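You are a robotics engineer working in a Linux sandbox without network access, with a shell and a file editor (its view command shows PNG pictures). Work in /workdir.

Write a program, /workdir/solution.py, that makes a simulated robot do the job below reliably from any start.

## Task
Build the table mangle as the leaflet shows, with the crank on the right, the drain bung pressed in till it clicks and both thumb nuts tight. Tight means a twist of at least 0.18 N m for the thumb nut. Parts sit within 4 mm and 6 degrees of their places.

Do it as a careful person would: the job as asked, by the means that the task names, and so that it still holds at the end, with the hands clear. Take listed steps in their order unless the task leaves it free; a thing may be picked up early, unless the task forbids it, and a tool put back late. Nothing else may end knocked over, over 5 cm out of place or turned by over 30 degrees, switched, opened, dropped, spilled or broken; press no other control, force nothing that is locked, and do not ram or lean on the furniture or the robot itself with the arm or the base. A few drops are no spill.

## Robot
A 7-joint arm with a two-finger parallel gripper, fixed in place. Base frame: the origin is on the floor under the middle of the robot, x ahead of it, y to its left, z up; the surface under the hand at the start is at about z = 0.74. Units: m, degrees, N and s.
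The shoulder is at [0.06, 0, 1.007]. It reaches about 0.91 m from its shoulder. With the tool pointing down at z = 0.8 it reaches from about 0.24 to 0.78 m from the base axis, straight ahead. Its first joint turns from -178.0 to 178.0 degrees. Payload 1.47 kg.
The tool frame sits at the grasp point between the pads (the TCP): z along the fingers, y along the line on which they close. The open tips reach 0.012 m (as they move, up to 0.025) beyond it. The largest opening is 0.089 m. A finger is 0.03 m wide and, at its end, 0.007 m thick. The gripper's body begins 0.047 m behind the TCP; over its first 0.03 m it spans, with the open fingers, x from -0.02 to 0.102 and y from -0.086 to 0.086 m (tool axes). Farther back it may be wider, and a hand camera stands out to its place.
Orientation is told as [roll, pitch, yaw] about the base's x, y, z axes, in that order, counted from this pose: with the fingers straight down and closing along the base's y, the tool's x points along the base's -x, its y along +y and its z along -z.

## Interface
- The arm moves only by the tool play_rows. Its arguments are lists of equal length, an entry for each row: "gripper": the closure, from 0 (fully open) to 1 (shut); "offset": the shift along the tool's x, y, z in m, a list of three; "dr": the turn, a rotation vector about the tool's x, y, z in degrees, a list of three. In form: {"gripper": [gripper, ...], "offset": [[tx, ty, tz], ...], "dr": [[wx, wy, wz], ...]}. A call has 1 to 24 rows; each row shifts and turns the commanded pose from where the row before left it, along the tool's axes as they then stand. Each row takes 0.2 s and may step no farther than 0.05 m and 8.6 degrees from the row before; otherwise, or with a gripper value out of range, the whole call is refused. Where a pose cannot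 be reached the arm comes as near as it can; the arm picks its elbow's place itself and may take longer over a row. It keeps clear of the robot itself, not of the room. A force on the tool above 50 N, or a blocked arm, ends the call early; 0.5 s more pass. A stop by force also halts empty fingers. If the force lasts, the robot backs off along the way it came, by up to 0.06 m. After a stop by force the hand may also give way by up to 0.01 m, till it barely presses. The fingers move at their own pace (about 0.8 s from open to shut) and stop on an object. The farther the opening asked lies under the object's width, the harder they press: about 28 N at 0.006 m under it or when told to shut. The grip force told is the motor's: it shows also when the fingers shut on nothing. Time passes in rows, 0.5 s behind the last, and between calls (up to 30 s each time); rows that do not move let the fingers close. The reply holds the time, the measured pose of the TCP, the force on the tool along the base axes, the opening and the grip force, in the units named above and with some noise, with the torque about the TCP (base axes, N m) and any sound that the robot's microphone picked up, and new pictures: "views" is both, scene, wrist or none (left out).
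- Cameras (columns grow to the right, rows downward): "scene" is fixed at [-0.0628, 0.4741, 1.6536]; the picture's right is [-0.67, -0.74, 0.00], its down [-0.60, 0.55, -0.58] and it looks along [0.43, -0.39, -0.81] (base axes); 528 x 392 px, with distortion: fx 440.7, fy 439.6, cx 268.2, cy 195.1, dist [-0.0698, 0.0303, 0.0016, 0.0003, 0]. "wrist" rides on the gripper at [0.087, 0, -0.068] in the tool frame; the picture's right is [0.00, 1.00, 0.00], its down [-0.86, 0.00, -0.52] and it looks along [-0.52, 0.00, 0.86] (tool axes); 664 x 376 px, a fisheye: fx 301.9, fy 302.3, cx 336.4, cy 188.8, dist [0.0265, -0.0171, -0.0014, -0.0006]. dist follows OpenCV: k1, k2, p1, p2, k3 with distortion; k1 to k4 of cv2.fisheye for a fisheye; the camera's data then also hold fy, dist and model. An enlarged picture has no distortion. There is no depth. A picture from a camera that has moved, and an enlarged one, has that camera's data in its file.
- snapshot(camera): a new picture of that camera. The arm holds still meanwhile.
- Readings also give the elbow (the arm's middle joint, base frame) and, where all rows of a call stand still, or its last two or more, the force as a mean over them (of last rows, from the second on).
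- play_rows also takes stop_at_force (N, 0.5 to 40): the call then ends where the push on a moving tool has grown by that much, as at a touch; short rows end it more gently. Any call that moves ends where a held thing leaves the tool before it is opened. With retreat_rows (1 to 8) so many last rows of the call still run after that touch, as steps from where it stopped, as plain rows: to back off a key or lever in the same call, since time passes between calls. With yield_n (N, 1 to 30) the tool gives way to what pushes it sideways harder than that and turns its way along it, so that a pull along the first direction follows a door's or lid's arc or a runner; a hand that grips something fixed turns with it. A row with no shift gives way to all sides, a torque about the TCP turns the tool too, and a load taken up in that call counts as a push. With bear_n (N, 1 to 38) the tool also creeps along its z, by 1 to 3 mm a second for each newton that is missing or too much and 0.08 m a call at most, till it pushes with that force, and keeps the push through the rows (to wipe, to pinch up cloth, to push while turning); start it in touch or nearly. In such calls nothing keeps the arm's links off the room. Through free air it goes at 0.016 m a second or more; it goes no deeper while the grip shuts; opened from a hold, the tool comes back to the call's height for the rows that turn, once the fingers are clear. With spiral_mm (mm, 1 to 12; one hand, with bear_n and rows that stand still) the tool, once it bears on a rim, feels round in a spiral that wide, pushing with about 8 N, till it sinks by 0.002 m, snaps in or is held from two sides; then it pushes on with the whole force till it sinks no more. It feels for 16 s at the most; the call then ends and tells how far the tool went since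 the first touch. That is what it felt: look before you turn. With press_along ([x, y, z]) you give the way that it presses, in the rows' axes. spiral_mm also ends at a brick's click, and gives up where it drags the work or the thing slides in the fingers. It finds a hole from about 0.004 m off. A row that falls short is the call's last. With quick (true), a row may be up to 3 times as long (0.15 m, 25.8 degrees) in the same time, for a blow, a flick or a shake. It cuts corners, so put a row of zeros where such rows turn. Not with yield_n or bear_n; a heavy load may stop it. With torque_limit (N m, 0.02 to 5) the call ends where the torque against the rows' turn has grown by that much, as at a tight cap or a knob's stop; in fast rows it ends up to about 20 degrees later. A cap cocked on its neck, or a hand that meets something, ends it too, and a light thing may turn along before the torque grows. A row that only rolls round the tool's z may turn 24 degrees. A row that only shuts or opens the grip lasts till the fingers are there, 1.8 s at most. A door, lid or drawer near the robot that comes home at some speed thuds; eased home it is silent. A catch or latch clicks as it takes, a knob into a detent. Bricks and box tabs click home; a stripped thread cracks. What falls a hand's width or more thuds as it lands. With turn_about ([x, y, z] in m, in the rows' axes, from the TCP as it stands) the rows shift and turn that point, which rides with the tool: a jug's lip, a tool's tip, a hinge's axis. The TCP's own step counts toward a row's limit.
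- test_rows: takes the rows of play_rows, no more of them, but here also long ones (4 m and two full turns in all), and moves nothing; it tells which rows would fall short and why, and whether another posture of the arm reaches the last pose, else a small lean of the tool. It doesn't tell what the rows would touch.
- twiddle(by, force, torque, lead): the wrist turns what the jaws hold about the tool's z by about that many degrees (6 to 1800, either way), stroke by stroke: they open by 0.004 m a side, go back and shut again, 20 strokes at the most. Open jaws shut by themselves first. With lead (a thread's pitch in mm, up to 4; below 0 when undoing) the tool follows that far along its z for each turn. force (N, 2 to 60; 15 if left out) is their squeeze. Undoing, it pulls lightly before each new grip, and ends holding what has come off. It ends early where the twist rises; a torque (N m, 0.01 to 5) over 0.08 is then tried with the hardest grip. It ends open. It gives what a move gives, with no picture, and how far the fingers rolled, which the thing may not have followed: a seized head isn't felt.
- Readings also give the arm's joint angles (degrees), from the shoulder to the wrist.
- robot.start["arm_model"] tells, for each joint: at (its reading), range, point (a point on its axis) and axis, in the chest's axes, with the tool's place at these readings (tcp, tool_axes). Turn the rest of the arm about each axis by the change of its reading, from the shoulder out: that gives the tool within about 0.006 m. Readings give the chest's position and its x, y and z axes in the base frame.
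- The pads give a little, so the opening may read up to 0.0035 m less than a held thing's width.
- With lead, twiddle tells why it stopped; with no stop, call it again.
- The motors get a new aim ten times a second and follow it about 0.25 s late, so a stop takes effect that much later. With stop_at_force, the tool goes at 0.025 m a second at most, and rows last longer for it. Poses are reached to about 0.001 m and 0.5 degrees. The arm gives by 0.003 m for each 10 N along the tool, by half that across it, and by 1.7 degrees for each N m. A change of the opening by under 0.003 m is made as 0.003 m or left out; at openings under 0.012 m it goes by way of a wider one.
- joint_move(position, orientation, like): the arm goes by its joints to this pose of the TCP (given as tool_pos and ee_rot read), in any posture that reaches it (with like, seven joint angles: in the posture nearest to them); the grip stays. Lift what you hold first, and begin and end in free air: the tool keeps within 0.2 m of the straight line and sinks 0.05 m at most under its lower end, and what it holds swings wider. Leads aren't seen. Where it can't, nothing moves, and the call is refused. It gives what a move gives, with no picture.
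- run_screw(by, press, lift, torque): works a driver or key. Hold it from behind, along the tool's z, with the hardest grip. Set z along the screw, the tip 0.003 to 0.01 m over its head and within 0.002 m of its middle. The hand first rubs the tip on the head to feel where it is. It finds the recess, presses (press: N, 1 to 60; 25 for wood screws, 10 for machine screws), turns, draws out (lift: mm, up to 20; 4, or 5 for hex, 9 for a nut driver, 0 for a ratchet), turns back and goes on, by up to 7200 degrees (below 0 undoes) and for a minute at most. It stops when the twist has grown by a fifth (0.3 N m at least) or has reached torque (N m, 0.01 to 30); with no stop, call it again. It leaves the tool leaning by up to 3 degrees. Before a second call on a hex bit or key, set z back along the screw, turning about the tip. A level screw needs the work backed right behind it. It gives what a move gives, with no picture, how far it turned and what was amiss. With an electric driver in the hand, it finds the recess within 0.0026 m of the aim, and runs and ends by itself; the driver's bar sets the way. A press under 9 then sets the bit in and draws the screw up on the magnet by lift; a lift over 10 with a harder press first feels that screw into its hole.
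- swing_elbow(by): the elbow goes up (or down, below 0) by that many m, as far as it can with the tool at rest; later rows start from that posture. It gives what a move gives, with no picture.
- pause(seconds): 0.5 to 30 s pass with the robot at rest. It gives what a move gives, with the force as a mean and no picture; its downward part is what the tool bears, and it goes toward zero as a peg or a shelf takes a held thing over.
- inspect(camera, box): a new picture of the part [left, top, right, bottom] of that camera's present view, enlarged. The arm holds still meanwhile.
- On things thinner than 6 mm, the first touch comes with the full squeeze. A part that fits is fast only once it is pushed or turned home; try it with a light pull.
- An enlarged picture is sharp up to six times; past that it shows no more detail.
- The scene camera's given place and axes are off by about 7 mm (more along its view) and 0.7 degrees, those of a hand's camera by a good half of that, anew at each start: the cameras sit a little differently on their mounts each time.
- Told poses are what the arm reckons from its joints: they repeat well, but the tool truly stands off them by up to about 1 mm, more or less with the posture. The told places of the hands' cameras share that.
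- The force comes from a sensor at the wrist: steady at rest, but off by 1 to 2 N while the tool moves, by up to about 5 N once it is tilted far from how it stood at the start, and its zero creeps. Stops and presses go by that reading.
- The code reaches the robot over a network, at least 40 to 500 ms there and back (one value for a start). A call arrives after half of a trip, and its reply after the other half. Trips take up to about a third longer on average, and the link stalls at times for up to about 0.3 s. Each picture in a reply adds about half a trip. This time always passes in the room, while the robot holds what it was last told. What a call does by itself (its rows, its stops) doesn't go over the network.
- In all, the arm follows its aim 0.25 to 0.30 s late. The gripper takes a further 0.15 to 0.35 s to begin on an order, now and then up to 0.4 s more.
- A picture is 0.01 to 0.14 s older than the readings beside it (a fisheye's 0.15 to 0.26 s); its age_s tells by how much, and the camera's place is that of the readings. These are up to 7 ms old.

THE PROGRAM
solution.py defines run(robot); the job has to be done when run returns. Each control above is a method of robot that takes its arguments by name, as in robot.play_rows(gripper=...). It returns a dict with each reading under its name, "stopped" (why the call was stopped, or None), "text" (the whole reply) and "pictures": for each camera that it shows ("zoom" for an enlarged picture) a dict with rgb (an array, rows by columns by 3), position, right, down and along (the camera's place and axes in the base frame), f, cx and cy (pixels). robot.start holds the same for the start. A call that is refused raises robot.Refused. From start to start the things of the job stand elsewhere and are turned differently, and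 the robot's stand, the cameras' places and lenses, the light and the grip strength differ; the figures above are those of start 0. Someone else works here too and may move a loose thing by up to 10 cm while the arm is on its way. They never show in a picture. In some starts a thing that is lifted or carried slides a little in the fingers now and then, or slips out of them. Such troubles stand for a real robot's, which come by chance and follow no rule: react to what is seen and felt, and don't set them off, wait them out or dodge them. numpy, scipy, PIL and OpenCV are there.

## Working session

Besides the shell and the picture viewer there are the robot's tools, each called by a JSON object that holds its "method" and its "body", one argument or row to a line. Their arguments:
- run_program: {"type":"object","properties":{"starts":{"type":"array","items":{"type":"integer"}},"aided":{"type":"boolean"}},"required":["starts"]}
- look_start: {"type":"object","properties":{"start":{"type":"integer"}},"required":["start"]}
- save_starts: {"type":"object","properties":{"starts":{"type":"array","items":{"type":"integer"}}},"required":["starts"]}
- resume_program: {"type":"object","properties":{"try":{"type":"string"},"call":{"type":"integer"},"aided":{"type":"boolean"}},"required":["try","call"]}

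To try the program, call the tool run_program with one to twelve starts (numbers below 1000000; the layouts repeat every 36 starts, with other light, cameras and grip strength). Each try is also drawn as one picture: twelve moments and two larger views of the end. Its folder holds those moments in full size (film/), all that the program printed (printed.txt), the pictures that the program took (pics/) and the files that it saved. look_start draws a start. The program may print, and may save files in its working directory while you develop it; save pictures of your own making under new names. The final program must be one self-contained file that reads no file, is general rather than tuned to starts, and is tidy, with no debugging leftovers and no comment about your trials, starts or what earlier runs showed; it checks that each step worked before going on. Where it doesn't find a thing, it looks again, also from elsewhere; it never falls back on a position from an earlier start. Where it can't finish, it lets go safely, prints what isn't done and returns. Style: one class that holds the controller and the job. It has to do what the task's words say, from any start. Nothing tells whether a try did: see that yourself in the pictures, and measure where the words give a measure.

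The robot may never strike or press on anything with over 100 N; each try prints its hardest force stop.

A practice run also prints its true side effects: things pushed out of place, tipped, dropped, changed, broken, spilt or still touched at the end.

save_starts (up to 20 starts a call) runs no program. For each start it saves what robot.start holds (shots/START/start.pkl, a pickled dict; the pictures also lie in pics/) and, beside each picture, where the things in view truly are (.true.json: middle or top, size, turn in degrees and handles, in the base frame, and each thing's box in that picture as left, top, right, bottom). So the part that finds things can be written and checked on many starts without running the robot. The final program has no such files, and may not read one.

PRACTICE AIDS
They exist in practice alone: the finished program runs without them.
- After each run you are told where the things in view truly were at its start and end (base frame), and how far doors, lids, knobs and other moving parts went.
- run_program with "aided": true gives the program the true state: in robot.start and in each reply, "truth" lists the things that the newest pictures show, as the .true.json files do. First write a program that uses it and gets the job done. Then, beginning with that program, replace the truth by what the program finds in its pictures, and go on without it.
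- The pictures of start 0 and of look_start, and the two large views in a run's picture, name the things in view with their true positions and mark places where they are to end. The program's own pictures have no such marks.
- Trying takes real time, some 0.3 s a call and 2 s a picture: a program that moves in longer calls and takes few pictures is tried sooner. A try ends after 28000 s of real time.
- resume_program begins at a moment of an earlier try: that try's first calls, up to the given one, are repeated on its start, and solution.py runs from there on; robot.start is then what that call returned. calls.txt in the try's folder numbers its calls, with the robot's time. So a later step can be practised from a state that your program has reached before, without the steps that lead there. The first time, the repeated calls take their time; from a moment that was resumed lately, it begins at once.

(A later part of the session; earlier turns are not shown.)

```bash
cd /workdir; cat src/e_class.py | sed -n 1,480p
```

```text
# ---------------------------------------------------------------- the controller and the job

SECOND_TRIES = ((0, 0), (0, 0), (0, 1.2), (0, -1.2), (1.5, 0), (-1.5, 0), (1.7, 2), (-1.7, -2), (-1.7, 2), (1.7, -2))
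GUARD_BEHIND = shift(0, SLOT_Y + 27, 48) @ spin("x", -12)
NUT_TWIST = 0.27
CARRY_HEIGHT = 55.0
TRIES = 12


class MangleBuilder:
    """The controller and the job. A step that goes wrong raises RuntimeError and is tried again."""

    def __init__(self, robot):
        self.robot = robot
        self.heard = ""
        self.read(robot.start)
        self.aim = self.tool
        self.opening = FULL_OPENING
        self.wide = view_of(robot.start["pictures"]["wrist"])
        self.camera = inv(self.tool) @ self.wide.pose
        self.forearm = model_of(forearm_solids(), 8)
        self.frame_model = model_of(frame_solids(), 2)
        self.neighbours = model_of(neighbour_solids(), 6)
        self.crank = model_of(crank_solids(), 1.5)
        self.crank_room = model_of(crank_room_solids(), 6)
        self.kinds = kit()
        self.frame = None
        self.parts = []
        self.stands = []
        self.rails = []
        self.misses = []
        self.snags = []
        self.held = None
        self.attempt = 0
        self.chance = np.random.default_rng(0)

    def whim(self):
        """A random extra cost that grows as a step goes wrong, so that it is not tried the same way again."""
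        return self.chance.uniform(0, min(self.attempt, 5))

    # ------------------------------------------------------------ moving

    def read(self, reply):
        self.reply = reply
        self.tool = shift(*np.array(reply["tool_pos"]) * 1000)
        self.tool[:3, :3] = Rotation.from_euler("xyz", reply["ee_rot"], degrees=True).as_matrix()
        self.tool = self.tool @ spin("y", 180)
        self.heard += str(reply.get("heard", ""))
        self.gap = reply["finger_gap"] * 1000
        self.force = np.array(reply.get("mean force", reply["ft_force"]))
        self.torque = np.array(reply["torque"])

    def play(self, *poses, pace=45.0, still=0, **options):
        """Goes straight through the poses, pace mm a row; gives why it was stopped, if it was."""
        rows = []
        for pose in poses:
            change = inv(self.aim) @ pose
            turn = turn_of(change)
            count = int(np.ceil(max(norm(change[:3, 3]) / pace, norm(turn) / 8, 0.1)))
            rows += [(twist(-turn * k / count)[:3, :3] @ change[:3, 3] / count / 1000, turn / count)
                     for k in range(count)]
            self.aim = pose
        rows += [(np.zeros(3), np.zeros(3))] * still
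        for first in range(0, len(rows), 24):
            batch = rows[first:first + 24]
            self.read(self.robot.play_rows(gripper=[1 - self.opening / FULL_OPENING] * len(batch),
                                           offset=[row[0].tolist() for row in batch],
                                           dr=[row[1].tolist() for row in batch], **options))
            if self.reply["stopped"]:
                self.aim = self.tool
                return self.reply["stopped"]
        return None

    def move(self, *poses, pace=45.0, still=0):
        """A move through free air, which has to arrive."""
        stopped = self.play(*poses, pace=pace, still=still)
        self.check_load()
        miss = inv(self.aim) @ self.tool
        if stopped or norm(miss[:3, 3]) > 6 or norm(turn_of(miss)) > 3:
            self.aim = self.tool
            raise RuntimeError(stopped or "the arm fell short")

    def bodies(self, tool, gap=None):
        """The hand and what it holds, at a tool pose."""
        gap = self.gap if gap is None else gap
        load = [(self.held.kind.model, tool @ self.held.in_hand)] if self.held else []
        return [(hand_model(), tool), (fingers_model(round(max(gap, 0))), tool), *load]

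    def things(self, *but):
        """The frame and the parts whose places are known."""
        return [(self.frame_model, self.frame)] + [
            (part.kind.model, part.pose) for part in self.parts
            if part is not self.held and not any(part is other for other in but)]

    def obstacles(self, *but):
        return [*self.things(*but), (self.neighbours, self.frame), *self.rails]

    def lifted(self, tool, floor, margin):
        """The tool pose raised till the hand and its load are over the floor height and clear of things."""
        low = lowest_point(self.bodies(tool)) - BOARD_HEIGHT
        obstacles, height = self.obstacles(), max(low, floor)
        while height < 225:
            raised = within_reach(shift(z=height - low) @ tool)
            forearms = [(self.forearm, pose) for pose in forearm_poses(raised)]
            if clearance(self.bodies(raised), obstacles, margin) >= margin and clearance(forearms, self.things(), 1) > 0:
                break
            height += 20
        return shift(z=height - low) @ tool

    def lift_elbow(self):
        """The elbow drifts sideways as the hand turns, and then the forearm would come low."""
        if abs(swivel(posture(self.tool)[0], 1000 * np.array(self.reply["elbow"]) - SHOULDER)) > 25:
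            self.read(self.robot.swing_elbow(by=0.2))
            self.check_load()

    def travel(self, goal, still=0, margin=20.0):
        """Crosses to the goal no higher than it has to, leaving and arriving straight up and down."""
        if goal[2, 2] > -0.85:
            self.lift_elbow()
        self.aim = start = self.tool
        turn = norm(turn_of(inv(start) @ goal))
        floor, spacing = (CARRY_HEIGHT, 30) if self.held else (100, 40)
        if norm(goal[:2, 3] - start[:2, 3]) < 40 and turn < 30:
            floor, margin = 0, min(clearance(self.bodies(end), self.obstacles(), margin) for end in (start, goal)) - 2
        level = blend(start, goal, 2 + int(max(norm(goal[:3, 3] - start[:3, 3]) / spacing, turn / 7.5)))
        lifts = np.array([self.lifted(pose, floor, margin)[2, 3] - pose[2, 3] for pose in level])
        heights = np.array([pose[2, 3] for pose in level])
        needed = np.maximum(heights, maximum_filter1d((heights + lifts) * (lifts > 0), 3))
        arch = np.minimum(np.maximum.accumulate(needed), np.maximum.accumulate(needed[::-1])[::-1])
        way = [within_reach(shift(z=rise) @ pose) for rise, pose in zip(arch - heights, level)]
        self.move(*way, goal, pace=49, still=still)

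    def bring(self, goal, margin=20.0):
        """Carries the held part to the goal. Rather than over the work, it goes low round its back."""
        model = self.held.kind.model
        here, there = (apply(inv(self.frame) @ tool @ self.held.in_hand, model.middle) for tool in (self.tool, goal))
        side, back = np.sign(here[0]), 100 + 0.4 * self.gap
        if abs(here[0]) > 125 and side * there[0] < 50:
            stops = [side * (140 + model.radius)] * int(here[1] < 90) + [1.4 * there[0]]
            for x in stops:
                stop = shift(*self.frame[:3, :3] @ ((x, back, 0) - there)) @ goal
                self.travel(within_reach(self.lifted(stop, CARRY_HEIGHT, 20)))
        self.travel(goal, 3, margin)

    def settle(self, goal, tolerance=0.6):
        """Brings the measured pose onto the goal. Each try comes in anew, which frees the joints' friction."""
        self.move(goal, pace=20, still=2)
        aside = shift(*2 * unit(np.cross(UP, goal[:3, 3])) + 2 * UP)
        for _ in range(4):
            miss = inv(self.tool) @ goal
            if norm(goal[:2, 3] - self.tool[:2, 3]) < tolerance and norm(miss[:3, 3]) < 1 and norm(turn_of(miss)) < 0.3:
                return
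            aim = self.aim @ shift(*0.7 * miss[:3, 3]) @ twist(0.7 * turn_of(miss))
            self.move(aside @ aim, aside @ aim, aim, still=2)

    def sink(self, depth, force=5.0, pace=4.0, up=UP):
        """Goes straight down till it has gone the depth or meets the force; gives the depth left."""
        start = self.tool[:3, 3]
        stopped = self.play(shift(*-depth * up) @ self.aim, pace=pace, stop_at_force=force)
        self.check_load()
        return depth - (start - self.tool[:3, 3]) @ up if stopped else 0.0

    def bear(self, force, rows=6):
        """Presses straight down with a steady force."""
        self.play(still=rows, bear_n=force, press_along=(-UP @ self.tool[:3, :3]).tolist())
        self.aim = self.tool

    def rise(self, height, up=UP):
        self.move(within_reach(shift(*height * up) @ self.aim), pace=15)

    def set_opening(self, opening):
        self.opening = float(np.clip(opening, 0, FULL_OPENING))
        self.play(self.aim)
        self.play(still=2)

    def check_load(self):
        """Notes a part that has left the fingers."""
        if self.held and self.gap < self.held.width - 4:
            part, self.held = self.held, None
            part.pose = self.tool @ part.in_hand
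            self.lose(part)
            raise RuntimeError(f"the {part.kind.name} slipped out of the fingers")

    def get_ready(self, azimuth):
        """Brings the arm into its plain elbow-up posture, high over the table and well before the shelf."""
        self.play(within_reach(shift(z=max(0, READY_PLACE[2] - self.tool[2, 3])) @ self.tool))
        self.play(self.aim @ spin("z", -self.reply["joint angles"][6] / 2))
        way = [spin("z", angle) @ shift(*READY_PLACE) @ hand_at(0)
               for angle in np.linspace(bearing_of(self.tool[:3, 3]), azimuth, 4)]
        self.play(*blend(self.aim, way[0], 6), *way)
        joints = [azimuth, *READY_JOINTS[1:]]
        if abs(np.subtract(self.reply["joint angles"], joints)).max() > 15:
            self.read(self.robot.joint_move(position=(way[-1][:3, 3] / 1000).tolist(),
                                            orientation=[0, 0, wrap(azimuth + 180)], like=joints))
        self.aim = self.tool

    # ------------------------------------------------------------ looking

    def picture(self, point, radius):
        """An enlarged picture from the hand's camera of what is within the radius of the point."""
        local = apply(inv(self.tool @ self.camera), point)
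        half = np.clip(self.wide.focal[0] * np.arctan(radius / norm(local)), 120, self.wide.size[1] / 2 - 1)
        spot = np.clip(pixels(self.wide, local), half, self.wide.size - half)
        box = [int(edge) for edge in (*(spot - half), *(spot + half))]
        view = view_of(self.robot.inspect(camera="wrist", box=box)["pictures"]["zoom"])
        view.pose = self.tool @ self.camera
        view.fingers = [(fingers_model(round(max(self.gap, 0))), self.tool)]
        return view

    def look(self, point, turn=0.0, lean=-10.0, distance=330.0, radius=240.0, insist=False):
        """Looks at a point from above, the camera turned by about that much from the far side."""
        choices = []
        for less, more, farther in product((1,) if insist else (1, 0.75, 0.5), range(-60, 31, 10), (0, 40, 80)):
            hand = hand_at(bearing_of(point) + turn * less, lean + more)
            tool = shift(*point - apply(hand, CAMERA_PLACE + (distance + farther) * CAMERA_AXIS)) @ hand
            toil = 60 * strain(tool) ** 4 + 100 * (strain(tool) > 0.95) + 10 * self.whim()
            choices.append((toil + abs(more) * (1 + 2 * insist) + 40 * (1 - less) + farther / 3, within_reach(tool)))
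        for _, tool in sorted(choices, key=lambda choice: choice[0]):
            if clearance(self.bodies(tool), self.obstacles(), 25) >= 25:
                self.travel(tool, still=3)
                return self.picture(point, radius)
        raise RuntimeError("there is no room to look from")

    def spot_frame(self, view):
        """The frame's rough pose, its back away from the robot, from one wide picture."""
        spots = np.array(list(product(range(200, 900, 15), range(-600, 601, 15), [BOARD_HEIGHT + 13])))
        red = paint_at(view, "red", project(view, spots)[None], 3)[0]
        guesses = []
        for _ in range(3):
            spot = spots[red.argmax()]
            red[norm(spots - spot, axis=1) < 80] = 0
            for turn in (-30, 0, 30):
                pose = shift(*spot[:2], BOARD_HEIGHT) @ spin("z", bearing_of(spot) - 90 + turn)
                guesses.append(search(self.frame_model, pose, [view], (50, 50, 0, 0, 0, 20), paint="red", rounds=6))
        return max(guesses, key=lambda guess: guess[1])[0]

    def find_frame(self, scene):
        """Finds the frame and, from several sides of it, the hand camera's mounting error.

        Gives the views, or nothing if they do not bear out what the scene picture suggested.
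        """
        self.frame = self.spot_frame(view_of(scene))
        self.get_ready(bearing_of(self.frame[:3, 3]))
        views = []
        for x, turn, lean in ((0, 0, -20), (-30, 85, 0), (-120, 0, 0), (120, 0, 0), (30, -85, 0)):
            views.append(self.look(apply(self.frame, [x, 0, 70]), turn, lean, 340))
            spread = (45, 45, 0, 0, 0, 5) if len(views) == 1 else (10, 10, 0, 0, 0, 2)
            self.frame, _ = search(self.frame_model, self.frame, views, spread, paint="red", rounds=6)
        found = fit(self.frame_model, self.frame, views, (10, 10, 0.5, 0, 0, 3),
                    reaches=(16, 12, 9, 7, 5, 4, 3, 3), mount_doubt=(4, 4, 8, 0.7, 0.7, 0.7))
        if found.support < 0.4:
            return None
        self.frame, self.camera = found.pose, inv(self.tool) @ views[-1].pose
        return views

    def survey(self):
        """Finds the frame and the parts; if the frame does not show, the arm makes way for a new picture."""
        scene = self.robot.start["pictures"]["scene"]
        for azimuth in (-70, 70, 0):
            views = self.find_frame(scene)
            if views:
                self.find_parts(views)
                self.stands = [(part.kind.model, part.pose) for part in self.parts
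                               if not part.kind.small and part.kind.name != "pan"]
                self.rails = [(model_of(rail_solids(), 2), shift(*(part.pose - self.frame)[:2, 3]) @ self.frame)
                              for part in self.loose(self.kinds["guard"])]
                return
            self.get_ready(azimuth)
            scene = self.robot.snapshot(camera="scene")["pictures"]["scene"]
        raise RuntimeError("the frame was not found")

    # ------------------------------------------------------------ keeping track of the parts

    def forget(self, part):
        self.parts = [other for other in self.parts if other is not part]

    def lose(self, part):
        """Forgets a part that may have fallen, but for where to start looking."""
        self.forget(part)
        part.kind.lost_at = apply(part.pose, part.kind.model.middle)
        self.unsettle(part.kind, shift(z=BOARD_HEIGHT + 15 - part.kind.lost_at[2]) @ part.pose, 30)

    def missing(self, kind):
        return kind.count - sum(part.kind is kind for part in self.parts)

    def match(self, kind, spot, turn, views, fallen):
        """The best way to lay a kind of part over what the views show round a spot.

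        A part that has fallen may lie any way up, and tilted too.
        """
        blockers = self.things()
        shown = [unhidden(view, spot + block((-9, 9), (-9, 9), [0]), blockers).mean() for view in views]
        ranks = [norm(project(view, spot) / view.size - 0.5) - 4 * share for view, share in zip(views, shown)]
        views = [views[index] for index in np.argsort(ranks)[:3]]
        axes = spin("z", bearing_of(self.frame[:3, 0]) + turn)

        def likeliest(poses, spread, count):
            guesses = [search(kind.model, pose, views, spread, blockers, axes, kind.paint, 3 if kind.small else 7)
                       for pose in poses]
            guesses.sort(key=lambda guess: self.overlap(kind, guess[0]) / 50 * fallen - guess[1])
            return [pose for pose, _ in guesses[:count]]

        poses = []
        for rest in kind.rests if fallen or kind.name == "bung" else kind.rests[:1]:
            period = kind.period if abs(rest[2, 2]) > 0.9 or not kind.small else 360
            rise = 0 if fallen else apply(rest - kind.rests[0], kind.core)[2]
            poses += [shift(*spot + rise * UP) @ axes @ spin("z", more) @ shift(*-apply(rest, kind.core)) @ rest
                      for more in range(0, period or 1, 30 if kind.small else 180)]
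        rise, roll, pitch = kind.slack
        if kind.small:
            spread = (7, 7, 7 * fallen, 0, 0, 18)
        else:
            spread = (35, 20, 20, 25, 12, 8) if fallen else (35, 15, rise / 2, roll, pitch, 7)
        guesses = likeliest(poses, spread, 3 + 2 * fallen)
        slack = (3, 0, 0) if fallen and kind.small else kind.slack
        finds = [self.sight(kind, pose, views, blockers, 2 if kind.small else 4, slack) for pose in guesses]
        if fallen:
            if kind.small and max(found.merit for found in finds) > 0.15:
                middle = shift(*apply(guesses[0], kind.core))
                turns = Rotation.random(60 if kind.period == 0 else 150, random_state=0).as_rotvec(degrees=True)
                guesses = likeliest([middle @ twist(turn) @ shift(*-kind.core) for turn in turns],
                                    (4, 4, 4, 20, 20, 20), 5)
            for pose in guesses:
                tilted = self.sight(kind, pose, views, blockers, *((3, (6, 20, 20)) if kind.small else (8, (12, 20, 8))))
                finds.append(self.sight(kind, tilted.pose, views, blockers, 2, (3, 6, 6 if kind.small else 2)))
                finds[-1].merit -= 0.06 * kind.small
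            for found in finds:
                found.merit -= np.clip(0.06 * (self.hovering(kind, found.pose) - 1.5), 0, 0.2) * kind.small
                found.merit -= max(0, self.overlap(kind, found.pose) - 3) / 20
                found.merit *= np.clip(sum(shown) / 1.7, 0.5, 1) if kind.small else 1
        best = max(finds, key=lambda found: found.merit * min(1, found.count / 120))
        best.merit *= min(1, best.count / 120)
        if fallen and kind.name == "spring":
            best.merit += 0.8 * (coiling(views, best.pose, blockers) - 0.45)
        best.pose = righted(kind, best.pose) if fallen else best.pose
        return best

    def overlap(self, kind, pose):
        """How deep a part at the pose would reach into the frame and what is fitted to it."""
        loose = [part for part in self.parts if not part.placed]
        return -min(0, clearance([(kind.model, pose)], self.things(*loose), 1))

    def hovering(self, kind, pose):
        """How far a part at the pose would be from resting on the board, the table or a thing."""
        body = [(kind.model, pose)]
        x, y, _ = apply(inv(self.frame) @ pose, kind.model.middle)
        height = lowest_point(body) - self.frame[2, 3]
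        if abs(x) > 385 or y > 172:
            height = min(height, height + 9, key=abs)
        return min(height, abs(clearance(body, self.things(), 10))) if height > 0 else -height

    def sight(self, kind, pose, views, blockers, doubt, slack=None):
        """Measures a part that lies within about the doubt (mm) and the slack of a pose."""
        rise, roll, pitch = slack or kind.slack
        axes = spin("z", bearing_of(pose[:3, 0]))
        turn = np.degrees(0.8 * doubt / kind.model.radius)
        pose, score = search(kind.model, pose, views, (doubt, doubt, rise / 2, roll / 2, pitch / 2, turn),
                             blockers, axes, kind.paint, rounds=4)
        found = fit(kind.model, pose, views, (doubt, doubt, 0.4 + rise, min(roll, 8), min(pitch, 8), turn),
                    blockers, axes)
        found.merit = score * found.support
        return found

    def ground(self, beyond):
        """A grid on the board, the frame's base and the pan, and with beyond also on the table round them."""
        x, y = np.meshgrid(np.arange(-399.0, 400 + 60 * beyond, 3), np.arange(-138.0, 187 + 60 * beyond, 3))
        pan = any(part.placed and part.kind.name == "pan" for part in self.parts)
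        z = np.select([pan & (abs(x) < 86) & (abs(y) < 41), (abs(x) < 125) & (abs(y - 4) < 64), (x < 400) & (y < 187)],
                      [17, 13, 0], -9)
        return apply(self.frame, np.dstack([x, y, z]))

    def likely_spots(self, kind, views, fallen):
        """Where the views show the kind's paint. A fallen part may also lie up on something."""
        rest = kind.rests[2 if fallen and kind.name == "guard" else 0]
        grid = self.ground(fallen) + (apply(rest, kind.core)[2] + kind.slack[0] / 2) * UP
        count, things, high = 10 if kind.small else 2, self.things(), []
        low = [(score - self.unlikeliness(kind, spot), spot, turn)
               for score, spot, turn in paint_spots(views, kind, rest, grid, things, count + 5 * fallen)
               if distance_to(self.neighbours, apply(inv(self.frame), [spot]), 3) >= 3]
        for height in range(0, 190, 20 if kind.small else 36)[1:] if fallen else ():
            high += [(score - self.unlikeliness(kind, spot), spot, turn)
                     for score, spot, turn in paint_spots(views, kind, rest, grid + height * UP, things, count)
                     if 2 < min(distance_to(model, apply(inv(pose), [spot]), 200) for model, pose in things)
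                     < kind.model.radius]
        return [spot[1:] for spots, most in ((low, count), (high, count // 2 + 1))
                for spot in sorted(spots, key=lambda spot: -spot[0])[:most]]

    def unlikeliness(self, kind, spot):
        """What speaks against a find: its distance from where the part was lost, and earlier false finds there."""
        distance = 0 if kind.lost_at is None else norm((spot - kind.lost_at)[:2])
        misled = sum(other is kind and norm(place - spot) < 20 for other, place in self.misses)
        return min(distance, 450) / 3000 + 0.08 * misled

    def take_stock(self, views, kinds, fallen=False):
        """Adds the missing parts of these kinds that the views show."""
        for kind in sorted(filter(self.missing, kinds), key=lambda kind: -kind.size.prod()):
            finds = []
            for spot, turn in self.likely_spots(kind, views, fallen):
                if sum(found.merit > 0.6 for found in finds) < self.missing(kind):
                    finds.append(self.match(kind, spot, turn, views, fallen))
                    finds[-1].merit -= self.unlikeliness(kind, apply(finds[-1].pose, kind.core))
            for found in sorted(finds, key=lambda found: -found.merit):
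                if found.merit > 0.4 and self.missing(kind) and self.is_free(kind, found.pose, fallen):
                    self.unsettle(kind, found.pose, 10 if fallen else -10)
                    self.parts.append(Record(kind=kind, pose=found.pose, placed=False, views=[],
                                             fallen=fallen or kind.small and bool(self.stands)))

    def is_free(self, kind, pose, fallen):
        """Whether a part could be at the pose. A fallen one may have shoved loose parts from where they were."""
        middle = apply(pose, kind.core)
        loose = [part for part in self.parts if fallen and not part.placed]
        bodies = [(self.neighbours, self.frame), *((part.kind.model, part.pose) for part in loose)]
        return (clearance([(kind.model, pose)], self.things(*loose), 1) > -2.5 - 2.5 * fallen
                and all(distance_to(model, apply(inv(place), [middle]), 3) >= 3 for model, place in bodies))

    def unsettle(self, kind, pose, reach):
        """Notes that the small loose parts within reach of a part at the pose may have been knocked over."""
        for part in self.parts:
            if part.kind.small and not part.placed and clearance([(kind.model, pose)], [(part.kind.model, part.pose)], 99) < reach:
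                part.fallen = True

    def look_round(self, point, distance, radius):
        return [self.look(point, turn, lean, distance, radius) for turn, lean in ((85, 0), (0, -25), (-85, 0))]

    def find_parts(self, views=(), sweeps=6):
        """Looks where parts were lost and then over the board, from side after side, till none is missing."""
        kinds = list(self.kinds.values())
        for kind in filter(self.missing, kinds):
            if kind.lost_at is not None:
                spot = np.array([*kind.lost_at[:2], BOARD_HEIGHT + 60])
                views = [*self.look_round(spot, 330, 220), self.look(spot, 0, 20, 330, 220)]
                self.review(views[1])
                self.take_stock(views, [kind], fallen=True)
        sides = ((0, -10), (70, -10), (-70, -10), (0, -35), (100, 5), (-100, 5))
        for sweep, (turn, lean) in enumerate(sides[:sweeps]):
            if not any(map(self.missing, kinds)):
                return
            for x in (-270, 0, 270):
                views = [*views[-7:], self.look(apply(self.frame, [x, 20, 10]), turn, lean)]
                self.review(views[-1])
            self.take_stock(views, kinds)
            if sweep:
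                self.take_stock(views, kinds, fallen=True)

    def examine(self, part):
        """Looks closely at a fallen part from three sides to learn just how it lies."""
        kind = part.kind
        middle = apply(part.pose, kind.core)
        views = self.look_round(middle, 200 + kind.model.radius, 30 + kind.model.radius)
        self.forget(part)
        found = self.match(kind, middle, bearing_of((inv(self.frame) @ part.pose)[:3, 0]), views, True)
        if found.merit < 0.35:
            self.misses.append((kind, middle))
        else:
            self.parts.append(Record(kind=kind, pose=found.pose, placed=False, fallen=False, views=views))

    def review(self, view):
        """Checks the loose parts that the view shows against it, and forgets those that are gone."""
        for part in [part for part in self.parts if not part.placed]:
            middle = apply(part.pose, part.kind.model.middle)
            if unhidden(view, middle + block((-12, 12), (-12, 12), [0]), self.things(part)).all():
                part.views = [] if part.kind.small else [*part.views[-2:], view]
                if self.sight(part.kind, part.pose, [view], self.things(part), 2).merit < 0.3:
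                    self.misses.append((part.kind, middle))
                    self.forget(part)

    def tell_ends(self, part):
        """Looks at a part's side from near, and turns its pose end for end if its mark says so."""
        kind = part.kind
        middle = apply(part.pose, kind.model.middle)
        turn = (bearing_of(part.pose[:3, 2]) - bearing_of(middle)) % 180 - 90 if abs(part.pose[2, 2]) < 0.7 else 0
        view = self.look(middle, turn, -10, 200 + kind.model.radius, kind.model.radius + 25, insist=True)
        blockers, guesses = self.things(part), []
        for pose in (part.pose, part.pose @ kind.flip):
            pose = self.sight(kind, pose, [view], blockers, 4).pose
            guesses.append((search(kind.mark, pose, [view], (1, 1, 0, 0, 0, 0), blockers)[1], pose))
        part.pose = max(guesses, key=lambda guess: guess[0])[1]

    # ------------------------------------------------------------ choosing grips
```

```bash
cd /workdir; cat src/e_class.py | sed -n 480,960p
```

```text
    # ------------------------------------------------------------ choosing grips

    def room(self, tool, gaps, part, pose):
        """The least gap round the hand, at these openings, on its way down to a part at a pose."""
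        others = self.obstacles(part)
        models = [hand_model(), *(fingers_model(round(min(gap, FULL_OPENING))) for gap in gaps)]
        floor = min(self.frame[2, 3] + 1, lowest_point([(part.kind.model, pose)]))
        if lowest_point([(model, tool) for model in models]) < floor + 1:
            return 0
        room = clearance([(hand_model(), tool)], [(part.kind.model, pose)], 10)
        room = clearance([(self.forearm, place) for place in forearm_poses(tool)], others, room)
        for rise in (0, 15, 40, 80):
            room = clearance([(model, shift(*rise * way_out(tool)) @ tool) for model in models], others, room)
            if room < 0:
                break
        return room

    def snagged(self, tool):
        """How often the fingers have met something on their way down to about this tool pose."""
        return sum(norm((snag - tool)[:2, 3]) < 15 and tool[2, 3] < snag[2, 3] + 1
                   and abs(snag[:3, 1] @ tool[:3, 1]) > 0.9 for snag in self.snags)

    def best_way(self, part, poses, grip, most_lift=0.0, start=None):
        """Of these equal poses of a part, the one where the hand holds it with the least trouble.

        The part may stay up to most_lift above the pose if the hand has no room lower down.
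        The more it has to turn from the start pose, the more it sweeps over on the way.
        """
        best, gaps = Record(cost=np.inf), (grip.width - 1, grip.width + 2 * grip.play)
        toils, whim = [(effort(pose @ grip.pose), pose) for pose in poses], 0.5 * self.whim()
        toils = [(toil + (0 if start is None else norm(turn_of(inv(start) @ pose)) * part.kind.model.radius / 3000), pose)
                 for toil, pose in toils if toil < 12]
        for toil, pose in sorted(toils, key=lambda pair: pair[0]):
            if toil + 1.5 > best.cost:
                break
            for lift in np.linspace(most_lift, 0, 1 + int(3 * most_lift ** 0.4)):
                raised = shift(z=lift) @ pose
                room = self.room(raised @ grip.pose, gaps, part, raised)
                if room < min(2, 0.8 + most_lift / 40):
                    break
                cost = toil + 4 * lift / max(most_lift, 1) + 8 / room + 6 * self.snagged(raised @ grip.pose) + whim
                if cost < best.cost:
                    best = Record(cost=cost, pose=pose, lift=lift)
        return best

    def plan(self, parts, seats, grips, most_lift=0.0):
        """The part, the grip and the ways to take it up and to put it on one of the seats that cost least."""
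        best, kind = Record(cost=np.inf), parts[0].kind
        choices = [(part, twins(kind, part.pose)) for part in parts]
        if not kind.small:
            choices = [(part, [pose]) for part, poses in choices for pose in poses]
        for grip in sorted(grips, key=lambda grip: grip.cost):
            takes = [(self.best_way(part, poses, grip), part) for part, poses in choices if grip.cost < best.cost]
            puts = [pose for seat in seats for pose in twins(kind, self.frame @ seat)
                    if abs((pose @ grip.pose)[2, 1]) < 0.3]
            for take, part in sorted(takes, key=lambda pair: pair[0].cost)[:1 if kind.small else 2]:
                if grip.cost + take.cost < best.cost:
                    put = self.best_way(part, puts, grip, most_lift, take.pose)
                    if grip.cost + take.cost + put.cost < best.cost:
                        best = Record(cost=grip.cost + take.cost + put.cost, part=part, grip=grip, take=take.pose,
                                      seat=inv(self.frame) @ put.pose, lift=put.lift)
        return best if np.isfinite(best.cost) else None

    def free_poses(self, part, rest):
        """Poses on the board with room round a part at this rest, each with a cost for how unhandy it is."""
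        model, others = part.kind.model, [*self.obstacles(part), *self.stands, (self.crank_room, self.frame)]
        middle, reach = apply(part.pose, model.middle), min(model.radius + 30, 55)
        spots = [spot for spot in apply(self.frame, block(range(-360, 361, 30), range(-115, 151, 30), [0]))
                 if all(distance_to(other, apply(inv(pose), [spot + 5 * UP]), reach) >= reach for other, pose in others)]
        spots.sort(key=lambda spot: norm(spot - middle) + abs(norm(spot[:2]) - 480))
        if part.kind.small:
            return [(rank / 30, shift(*spot) @ spin("z", turn + 10 * rank) @ rest)
                    for rank, spot in enumerate(spots[:90]) for turn in range(0, 360, 30)]
        square = wrap(2 * (bearing_of(self.frame[:3, 0]) - bearing_of(rest[:3, 0]))) / 2
        poses = [(rank / 50 + abs(more) / 20, shift(*spot) @ spin("z", square + more) @ rest)
                 for rank, spot in enumerate(spots) for more in (0, 30, -30, 90, -90, 180)]
        return [(cost, pose) for cost, pose in poses
                if (abs(apply(inv(self.frame) @ pose, model.skin) - (0, 25, 0))[:, :2] < (400, 165)).all()
                and clearance([(model, pose)], others, 8) >= 8]

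    def plan_move(self, part, grips):
        """A way to put a part where one of the grips can take it, or one that tips it toward upright."""
        for _, group in groupby(moving_grips(part.kind, part.pose), key=lambda grip: grip.tips):
            ways = ((grip.cost + self.best_way(part, [part.pose], grip).cost, grip) for grip in group)
            for _, grip in sorted(islice((way for way in ways if way[0] < np.inf), 30), key=lambda way: way[0])[:4]:
                onward = onward_grips(part.kind, grip.rest, grips) or [grip]
                puts = [(cost + effort(put @ grip.pose) + effort(put @ other.pose), put, other)
                        for cost, put in self.free_poses(part, grip.rest) for other in onward]
                for cost, put, other in sorted(puts, key=lambda put: put[0])[:600]:
                    if cost < 16 and all(self.room(put @ each.pose, (each.width, each.width + 14), part, put) > 4
                                         for each in (other, grip)):
                        return Record(part=part, grip=grip, take=part.pose, put=put)
        return None

    def touch_at(self, part, tips, way):
        """The tool pose at which the shut tips, coming down from there, first meet something.

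        Gives nothing if the hand has no room there or on its way on.
        """
        tool, things = tips @ shift(z=-tip_reach(0)), [(part.kind.model, part.pose), *self.obstacles(part)]
        if effort(tool) > 12:
            return None
        for _ in range(12):
            fingers = [(fingers_model(0), tool)]
            gap = clearance(fingers, things, lowest_point(fingers) - self.frame[2, 3] - 0.3)
            if gap < 2.2:
                break
            tool = shift(z=1.8 - gap) @ tool
        slides = [shift(*share * way) for share in (0, 0.5, 1)]
        if all(self.room(slide @ tool, [0], part, slide @ part.pose) > 1 for slide in slides):
            return tool
        return None

    def plan_push(self, part):
        """Where the shut tips can come down behind a hemmed-in part, and the way to push it into the open."""
        model, others, choices = part.kind.model, self.obstacles(part), []
        middle, (bottom, top) = apply(part.pose, part.kind.core), extent(model, part.pose, UP)
        least = clearance([(model, part.pose)], others, 1) - 1.5
        for heading, length in product(range(0, 360, 15), (45, 22)):
            axes = shift(*middle[:2], top + 20) @ spin("z", heading)
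            way, skin = length * axes[:3, 0], apply(inv(axes) @ part.pose, model.skin)
            rooms = [clearance([(model, shift(*share * way) @ part.pose)], others, 40) for share in (0.1, 0.3, 0.6, 1)]
            x, y, _ = apply(inv(self.frame), middle + way)
            if min(rooms) < least or abs(x) > 380 or not -110 < y < 170:
                continue
            gain = np.clip((rooms[-1] - least) / 15, 0.1, 1)
            for aside in np.array([0, 0.6, -0.6]) * abs(skin[:, 1]).max():
                rear = skin[abs(skin[:, 1] - aside) < 10, 0].min(initial=0)
                choices += [(abs(lean) / 15 + abs(aside) / 20 - rooms[-1] / 5 - back / 8 + self.chance.uniform(0, 5),
                             gain, way, axes @ shift(rear - back, aside) @ hand_at(turn, lean))
                            for turn, lean, back in product((0, 90, 180, 270), (0, 25, -25, 45, -45), (-2, 4, 11, 19))]
        best, deepest = None, 0
        for _, gain, way, tips in sorted(choices, key=lambda choice: choice[0])[:500]:
            tool = self.touch_at(part, tips, way)
            if tool is not None:
                fingers = [(fingers_model(0), shift(*0.5 * way) @ shift(z=-2) @ tool)]
                bite = gain * min(top - lowest_point(fingers), -3 * clearance(fingers, [(model, part.pose)], 1))
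                if bite > deepest:
                    best, deepest = (tool, way), bite
                if bite > min(8, top - bottom - 1):
                    break
        return best

    def plan_press(self, part):
        """Where the shut tips can press on the highest end of a part."""
        skin = apply(part.pose, part.kind.model.skin)
        skin = skin[np.argsort(-skin[:, 2])][:len(skin) // 12]
        heading = bearing_of(self.frame[:3, 0])
        for spot, roll, turn in product(skin[::1 + len(skin) // 40], (0, 25, -25), (0, 90, 180, 270)):
            tool = self.touch_at(part, shift(*spot + 8 * UP) @ hand_at(heading + turn) @ spin("x", roll), -10 * UP)
            if tool is not None:
                return tool, -30 * UP
        return None

    # ------------------------------------------------------------ taking and putting

    def last_look(self, part, hover):
        """Goes to the hover pose and gives a picture of the part; from straight above if it is hidden from there."""
        model, eye = part.kind.model, (hover @ self.camera)[:3, 3]
        middle, skin = apply(part.pose, model.middle), apply(part.pose, model.skin)
        hidden = [hidden_by(other, apply(inv(pose), eye), apply(inv(pose), skin)) for other, pose in self.things(part)]
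        view = None
        if np.any(hidden, axis=0).mean() > 0.4:
            view = self.look(middle, wrap(bearing_of(hover[:3, 0]) - bearing_of(middle)), -30, 200, model.radius + 14)
        self.travel(within_reach(hover), still=3)
        return view or self.picture(middle, model.radius + 14)

    def pick(self, plan):
        """Takes the planned part, after a last look at it from just above."""
        part, kind = plan.part, plan.part.kind
        self.opening = min(plan.grip.width + 2 * plan.grip.play, FULL_OPENING)
        part.pose = plan.take
        view = self.last_look(part, hover_over(kind, part.pose, plan.grip, 35))
        found = self.sight(kind, part.pose, [view], self.things(part), 3)
        ends_show = kind.small or kind.name in ("pan", "bar")
        if found.merit < (0.42 if kind.small and not part.views else 0.25) or ends_show and found.firm < 0.2:
            self.forget(part)
            raise RuntimeError(f"the {kind.name} is not where it was")
        if part.views:
            found = self.sight(kind, found.pose, [view, *part.views], self.things(part), 1.5)
        part.pose, part.views, part.home = found.pose, [], found.pose
        self.grasp(part, plan.grip)

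    def grasp(self, part, grip):
        self.settle(hover_over(part.kind, part.pose, grip, 4), 0.4 if grip.play < 3 else 0.8)
        self.close_on(part, grip)

    def close_on(self, part, grip):
        """Lowers the open fingers round a part, shuts them and lifts it."""
        goal = part.pose @ grip.pose
        up = way_out(goal)
        depth = (self.tool - goal)[:3, 3] @ up
        if self.sink(depth, up=up) > max(2, 0.25 * depth):
            self.snags.append(self.tool)
            self.rise(depth + 16, up)
            self.lose(part)
            raise RuntimeError(f"the fingers met something at the {part.kind.name}")
        self.set_opening(grip.width - 8)
        if not -4 < self.gap - grip.width < grip.excess:
            self.set_opening(grip.width + 2 * grip.play)
            self.rise(depth + 16, up)
            self.lose(part)
            raise RuntimeError(f"the fingers missed the {part.kind.name}")
        part.width, part.in_hand = min(self.gap, grip.width), inv(self.tool) @ part.pose
        part.in_hand = self.squared(part, grip)
        self.held, part.kind.lost_at = part, None
        self.rise(30, unit(up + UP))

    def squared(self, part, grip):
        """The part's pose in the hand once the pads have centred and squared it."""
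        across = (part.in_hand @ grip.pose)[:3, 1]
        pivot = shift(*apply(part.in_hand @ grip.pose, [0, 0, tip_reach(grip.width)]))
        pose = nudged(part.in_hand, pivot, [0, 0, 0, *swing(across, np.array([0.0, 1, 0]))])
        return shift(y=-pivot[1, 3]) @ pose

    def check_hold(self, view):
        """Measures where the held part sits in the hand; it may have slid down or swung."""
        part, kind = self.held, self.held.kind
        pose, blockers = self.tool @ part.in_hand, self.things()
        axes = shift(*apply(self.tool, [0, 0, tip_reach(self.gap) - 6])) @ spin("z", bearing_of(self.tool[:3, 1]) - 90)
        found = fit(kind.model, pose, [view], (0.05, 0.5, 1, 0.1, 0.1, 0.2), blockers, axes, (10, 7, 5, 4, 3))
        swings = 0 if kind.name == "spring" else 12 if kind.small else 7
        slid, _ = search(kind.model, pose, [view], (0, 0.5, 10, 0, swings, 0), blockers, axes, kind.paint, rounds=7)
        slid = fit(kind.model, slid, [view], (0.3, 0.5, 1.5, 0.3, swings / 4, 0.3), blockers, axes)
        if slid.support > found.support + 0.15:
            found = slid
        if found.support > 0.35:
            part.in_hand = inv(self.tool) @ found.pose
        return found

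    def check_frame(self, view, least_count=80):
        """Measures the frame anew; it stands loose on the board."""
        blockers = [(part.kind.model, self.tool @ part.in_hand if part is self.held else part.pose)
                    for part in self.parts]
        found = fit(self.frame_model, self.frame, [view], (1, 1, 0.4, 0, 0, 0.1), blockers, self.frame,
                    reaches=(9, 7, 5, 4, 3))
        if found.support > 0.45 and found.count > least_count:
            for part in self.parts:
                if part.placed:
                    part.pose = found.pose @ inv(self.frame) @ part.pose
            self.frame = found.pose
        return found

    def let_go(self, opening, rise):
        if self.held:
            self.held.pose = self.tool @ self.held.in_hand
        self.held = None
        self.set_opening(opening)
        self.rise(rise)

    def lower_to(self, pose):
        """Brings the held part gently down at a pose on the board."""
        part = self.held
        self.travel(within_reach(shift(z=25) @ pose @ inv(part.in_hand)), still=3)
        self.check_hold(self.picture(apply(self.tool @ part.in_hand, part.kind.model.middle),
                                     part.kind.model.radius + 14))
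        self.settle(shift(z=14) @ pose @ inv(part.in_hand))
        self.sink(21, force=4, pace=2)

    def set_down(self, pose):
        part = self.held
        self.lower_to(pose)
        self.let_go(self.gap + 8, 45)
        part.pose, part.fallen = pose, True

    def shove(self, part, plan):
        """Pushes a part that the fingers cannot get round. It then has to be found anew."""
        self.lose(part)
        if not plan:
            self.misses.append((part.kind, apply(part.pose, part.kind.core)))
            raise RuntimeError(f"the hand has no room to get at the {part.kind.name}")
        tool, way = plan
        up = way_out(tool)
        self.set_opening(0)
        self.travel(hover_over(part.kind, part.pose, Record(pose=inv(part.pose) @ tool, width=0), 10), still=2)
        self.sink((self.tool - tool)[:3, 3] @ up + 5, force=2.5, pace=2, up=up)
        self.play(shift(*way) @ self.tool, pace=3, stop_at_force=10)
        self.play(shift(*-0.08 * way) @ self.tool, shift(*50 * up - 0.08 * way) @ self.tool, pace=10)
        raise RuntimeError(f"the {part.kind.name} had to be pushed")

    def move_aside(self, part, grips=()):
        plan = self.plan_move(part, grips)
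        if not plan:
            self.shove(part, self.plan_push(part))
        self.pick(plan)
        self.set_down(plan.put)

    def plan_tilt(self, guard, seats):
        """A way to get at a fallen or jammed guard's faces with a slanting hand, whose fingers tilt it as they shut."""
        lying, jammed = guard.pose, guard.pose[2, 2] > 0.9
        hinge, depth, excess = (shift(z=52), 45, 9) if jammed else (np.eye(4), 37, 2.5)
        for tilt, pose in product((16, -16, 32, -32), (lying, lying @ shift(z=60) @ spin("y", 180))):
            guard.pose = pose @ hinge @ spin("x", tilt) @ inv(hinge)
            is_clear = clearance([(guard.kind.model, guard.pose)], self.obstacles(guard), 1) > -2
            if guard.pose[2, 2] > 0.45 and (jammed or is_clear):
                play = (16 if jammed else 60) * np.sin(np.radians(abs(tilt))) + 2.5
                grips = [grip_of((x, 0, depth), 0, 0, 5, play, abs(x), excess) for x in (0, 30, -30)]
                if plan := self.plan([guard], seats, grips):
                    return plan
        guard.pose = lying
        return None

    def plan_lay(self, guard, seat):
        """A way to take a lying guard by its edges."""
        level = resting(guard.kind.model, levelled(guard.kind, guard.pose))
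        level = shift(*apply(guard.pose, guard.kind.core)[:2], self.frame[2, 3]) @ level
        if norm((level - guard.pose)[:3, 3]) < 3 and norm(turn_of(inv(level) @ guard.pose)) < 5:
            guard.pose = level
        grips = []
        for x, heading, lean, play in product((0, 30, -30, 55, -55), (0, 180), (0, 10, -10), (4, 2)):
            grips.append(grip_of((x, 0, abs(lean) / 4 - 1.3), heading, lean, 60, play, abs(x) / 10 + 4 - play))
            grips[-1].pose = shift(z=30) @ spin("x", 90) @ grips[-1].pose
        return self.plan([guard], [seat], grips)

    def raise_guard(self, guard, seats):
        """Gives the plan by which a fallen guard is then in the hand, or lays it on the rails with an edge jutting out.

        It slides as the fingers tilt it, so it is stood on the board between them for a deeper hold.
        """
        rails = self.rails[0][1]
        by_faces = self.plan_tilt(guard, seats)
        plan = by_faces or self.plan_lay(guard, inv(self.frame) @ rails @ shift(0, 24, RAIL_TOP + 2.5) @ spin("x", 90))
        if not plan:
            self.shove(guard, self.plan_push(guard))
        guard.pose = guard.home = plan.take
        self.opening = plan.grip.width + 2 * plan.grip.play
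        self.travel(hover_over(guard.kind, guard.pose, plan.grip, 25))
        self.grasp(guard, plan.grip)
        if not by_faces:
            self.set_down(self.frame @ plan.seat)
            return None
        guard.home = rails @ shift(y=-55) @ inv(seats[0]) @ plan.seat
        self.lower_to(guard.home)
        guard.pose, self.held = guard.home, None
        self.set_opening(12)
        self.close_on(guard, plan.grip)
        return plan

    def loose(self, kind):
        return [part for part in self.parts if part.kind is kind and not part.placed]

    def fetch(self, kind, seat, aims, grips, most_lift):
        """Finds a loose part of the kind and takes it in a grip that suits one of the aims."""
        for _ in range(8):
            if self.missing(kind):
                self.find_parts()
            if not self.loose(kind):
                raise RuntimeError(f"the {kind.name} was not found")
            count = len(self.parts)
            for part in self.loose(kind):
                if part.fallen:
                    self.examine(part)
            if len(self.parts) == count:
                middles = [apply(part.pose, kind.model.middle) for part in self.loose(kind)]
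                self.review(self.look(np.mean(middles, axis=0)))
            if len(self.parts) < count:
                self.find_parts(sweeps=2)
                continue
            if kind.flip is not None:
                self.tell_ends(self.loose(kind)[0])
            sure = [part for part in self.loose(kind) if kind.name != "nut" or part.pose[2, 2] > 0.97]
            plan = sure and self.plan(sure, aims, grips, most_lift)
            if plan:
                self.pick(plan)
                return plan
            part = self.loose(kind)[0]
            off = apply(part.pose, kind.core) - apply(self.frame @ seat, kind.core)
            jammed = norm(off[:2]) < 10 and part.pose[2, 2] > 0.95
            if kind.name == "guard" and self.rails and (part.pose[2, 2] < 0.8 or jammed and self.attempt % 2):
                if plan := self.raise_guard(part, aims):
                    return plan
            elif jammed:
                self.shove(part, self.plan_press(part))
            else:
                self.move_aside(part, grips)
        raise RuntimeError(f"the {kind.name} could not be taken")

    def line_up(self):
        """Measures the held part and the frame under it in one picture."""
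        part = self.held
        view = self.picture(apply(self.tool @ part.in_hand, part.kind.model.middle) - 10 * UP,
                            part.kind.model.radius + 30)
        self.check_hold(view)
        self.check_frame(view, 20 if part.kind.name == "nut" else 80)

    def insert(self, plan, entry, slack=1.5, force=6.0, margin=20.0):
        """Lowers the held part to within the slack of its seat, which it first can touch from the entry height."""
        part = plan.part
        self.bring(within_reach(shift(z=entry + 14) @ self.frame @ plan.seat @ inv(part.in_hand)), margin)
        for aside in SECOND_TRIES:
            self.line_up()
            goal = self.frame @ shift(*aside) @ plan.seat @ inv(part.in_hand)
            self.settle(shift(z=entry + 3) @ goal, 0.45)
            self.sink(self.tool[2, 3] - goal[2, 3] - (plan.lift or -2), force)
            if slack < self.tool[2, 3] - goal[2, 3] < slack + 4:
                self.bear(force)
            if self.tool[2, 3] - goal[2, 3] < slack:
                return
            self.move(shift(z=goal[2, 3] + entry + 14 - self.aim[2, 3]) @ self.aim, pace=10, still=3)
        raise RuntimeError(f"the {part.kind.name} does not go in")

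    def release(self, plan, rise):
        """Leaves the held part at its seat and draws the hand up."""
        self.let_go(plan.grip.width + 2 * plan.grip.play, rise)
        plan.part.pose, plan.part.placed = self.frame @ plan.seat, True

    def seated(self, kind, seat):
        """The part of the kind that is taken to be at the seat, if there is one."""
        spot = apply(self.frame @ seat, kind.model.middle)
        return next((part for part in self.parts
                     if part.kind is kind and norm(apply(part.pose, kind.model.middle) - spot) < 12), None)

    def sight_seat(self, kind, seat):
        """Looks at a seat and measures a part of the kind there."""
        view = self.look(apply(self.frame @ seat, kind.model.middle), -85 * int(seat[0, 3] / POST_X), 5,
                         220 + kind.model.radius, 45 + kind.model.radius, insist=kind.name == "guard")
        self.check_frame(view)
        blockers = self.things(self.seated(kind, seat))
        pose, score = search(kind.model, self.frame @ seat, [view], (2, 2, 0, 0, 0, 1), blockers, paint=kind.paint)
        found = fit(kind.model, pose, [view], (1, 1, 0.5, 0.5, 0.5, 0.5), blockers)
        found.off = norm(apply(found.pose, kind.model.middle) - apply(self.frame @ seat, kind.model.middle))
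        found.merit = score * found.support
        if kind.name == "spring":
            found.merit = coiling([view], self.frame @ seat, blockers)
        return found

    def check_seat(self, kind, seat):
        """Gives the part of the kind that is seen to sit at the seat, if one does."""
        found, part = self.sight_seat(kind, seat), self.seated(kind, seat)
        least_merit, most_off = {"pan": (0.4, 2.2), "bung": (0.4, 5.5), "spring": (0.35, 6), "nut": (0.18, 2.5)}.get(kind.name, (0.4, 3))
        if found.merit > least_merit and found.off < most_off:
            self.forget(part)
            kind.lost_at = None
            self.parts.append(Record(kind=kind, pose=found.pose if kind.name == "pan" else self.frame @ seat,
                                     placed=True))
            return self.parts[-1]
        if part and part.placed:
            self.lose(part)
        return None

    def install(self, name, seat, grips, put, most_lift=0.0, aims=None):
        """Gets a part of that name onto its seat by means of put, unless it is seen there already.

        aims are the poses that the hand has to be able to hold it in, if not the seat itself.
        """
        kind = self.kinds[name]
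        part = (self.missing(kind) or self.seated(kind, seat)) and self.check_seat(kind, seat)
        if not part:
            put(self.fetch(kind, seat, aims or [seat], grips, most_lift))
            part = self.check_seat(kind, seat)
        if not part:
            raise RuntimeError(f"the {name} is not in its place")
        return part

    def put_back(self):
        """Sets the held part down where it came from; if the arm cannot get there, on what is under it."""
        part = self.held
        try:
            self.set_down(part.home)
        except RuntimeError:
            if self.held is not part:
                raise
            self.sink(lowest_point(self.bodies(self.tool)) - BOARD_HEIGHT + 12, force=4)
            self.let_go(self.gap + 8, 45)
            self.lose(part)

    def clear_hand(self):
        """Puts back what the hand holds and straightens the arm over the table."""
        self.aim = self.tool
        if self.held:
            self.put_back()
        self.play(within_reach(shift(z=40) @ self.tool), pace=10)
        self.get_ready(bearing_of(self.frame[:3, 3]))
```

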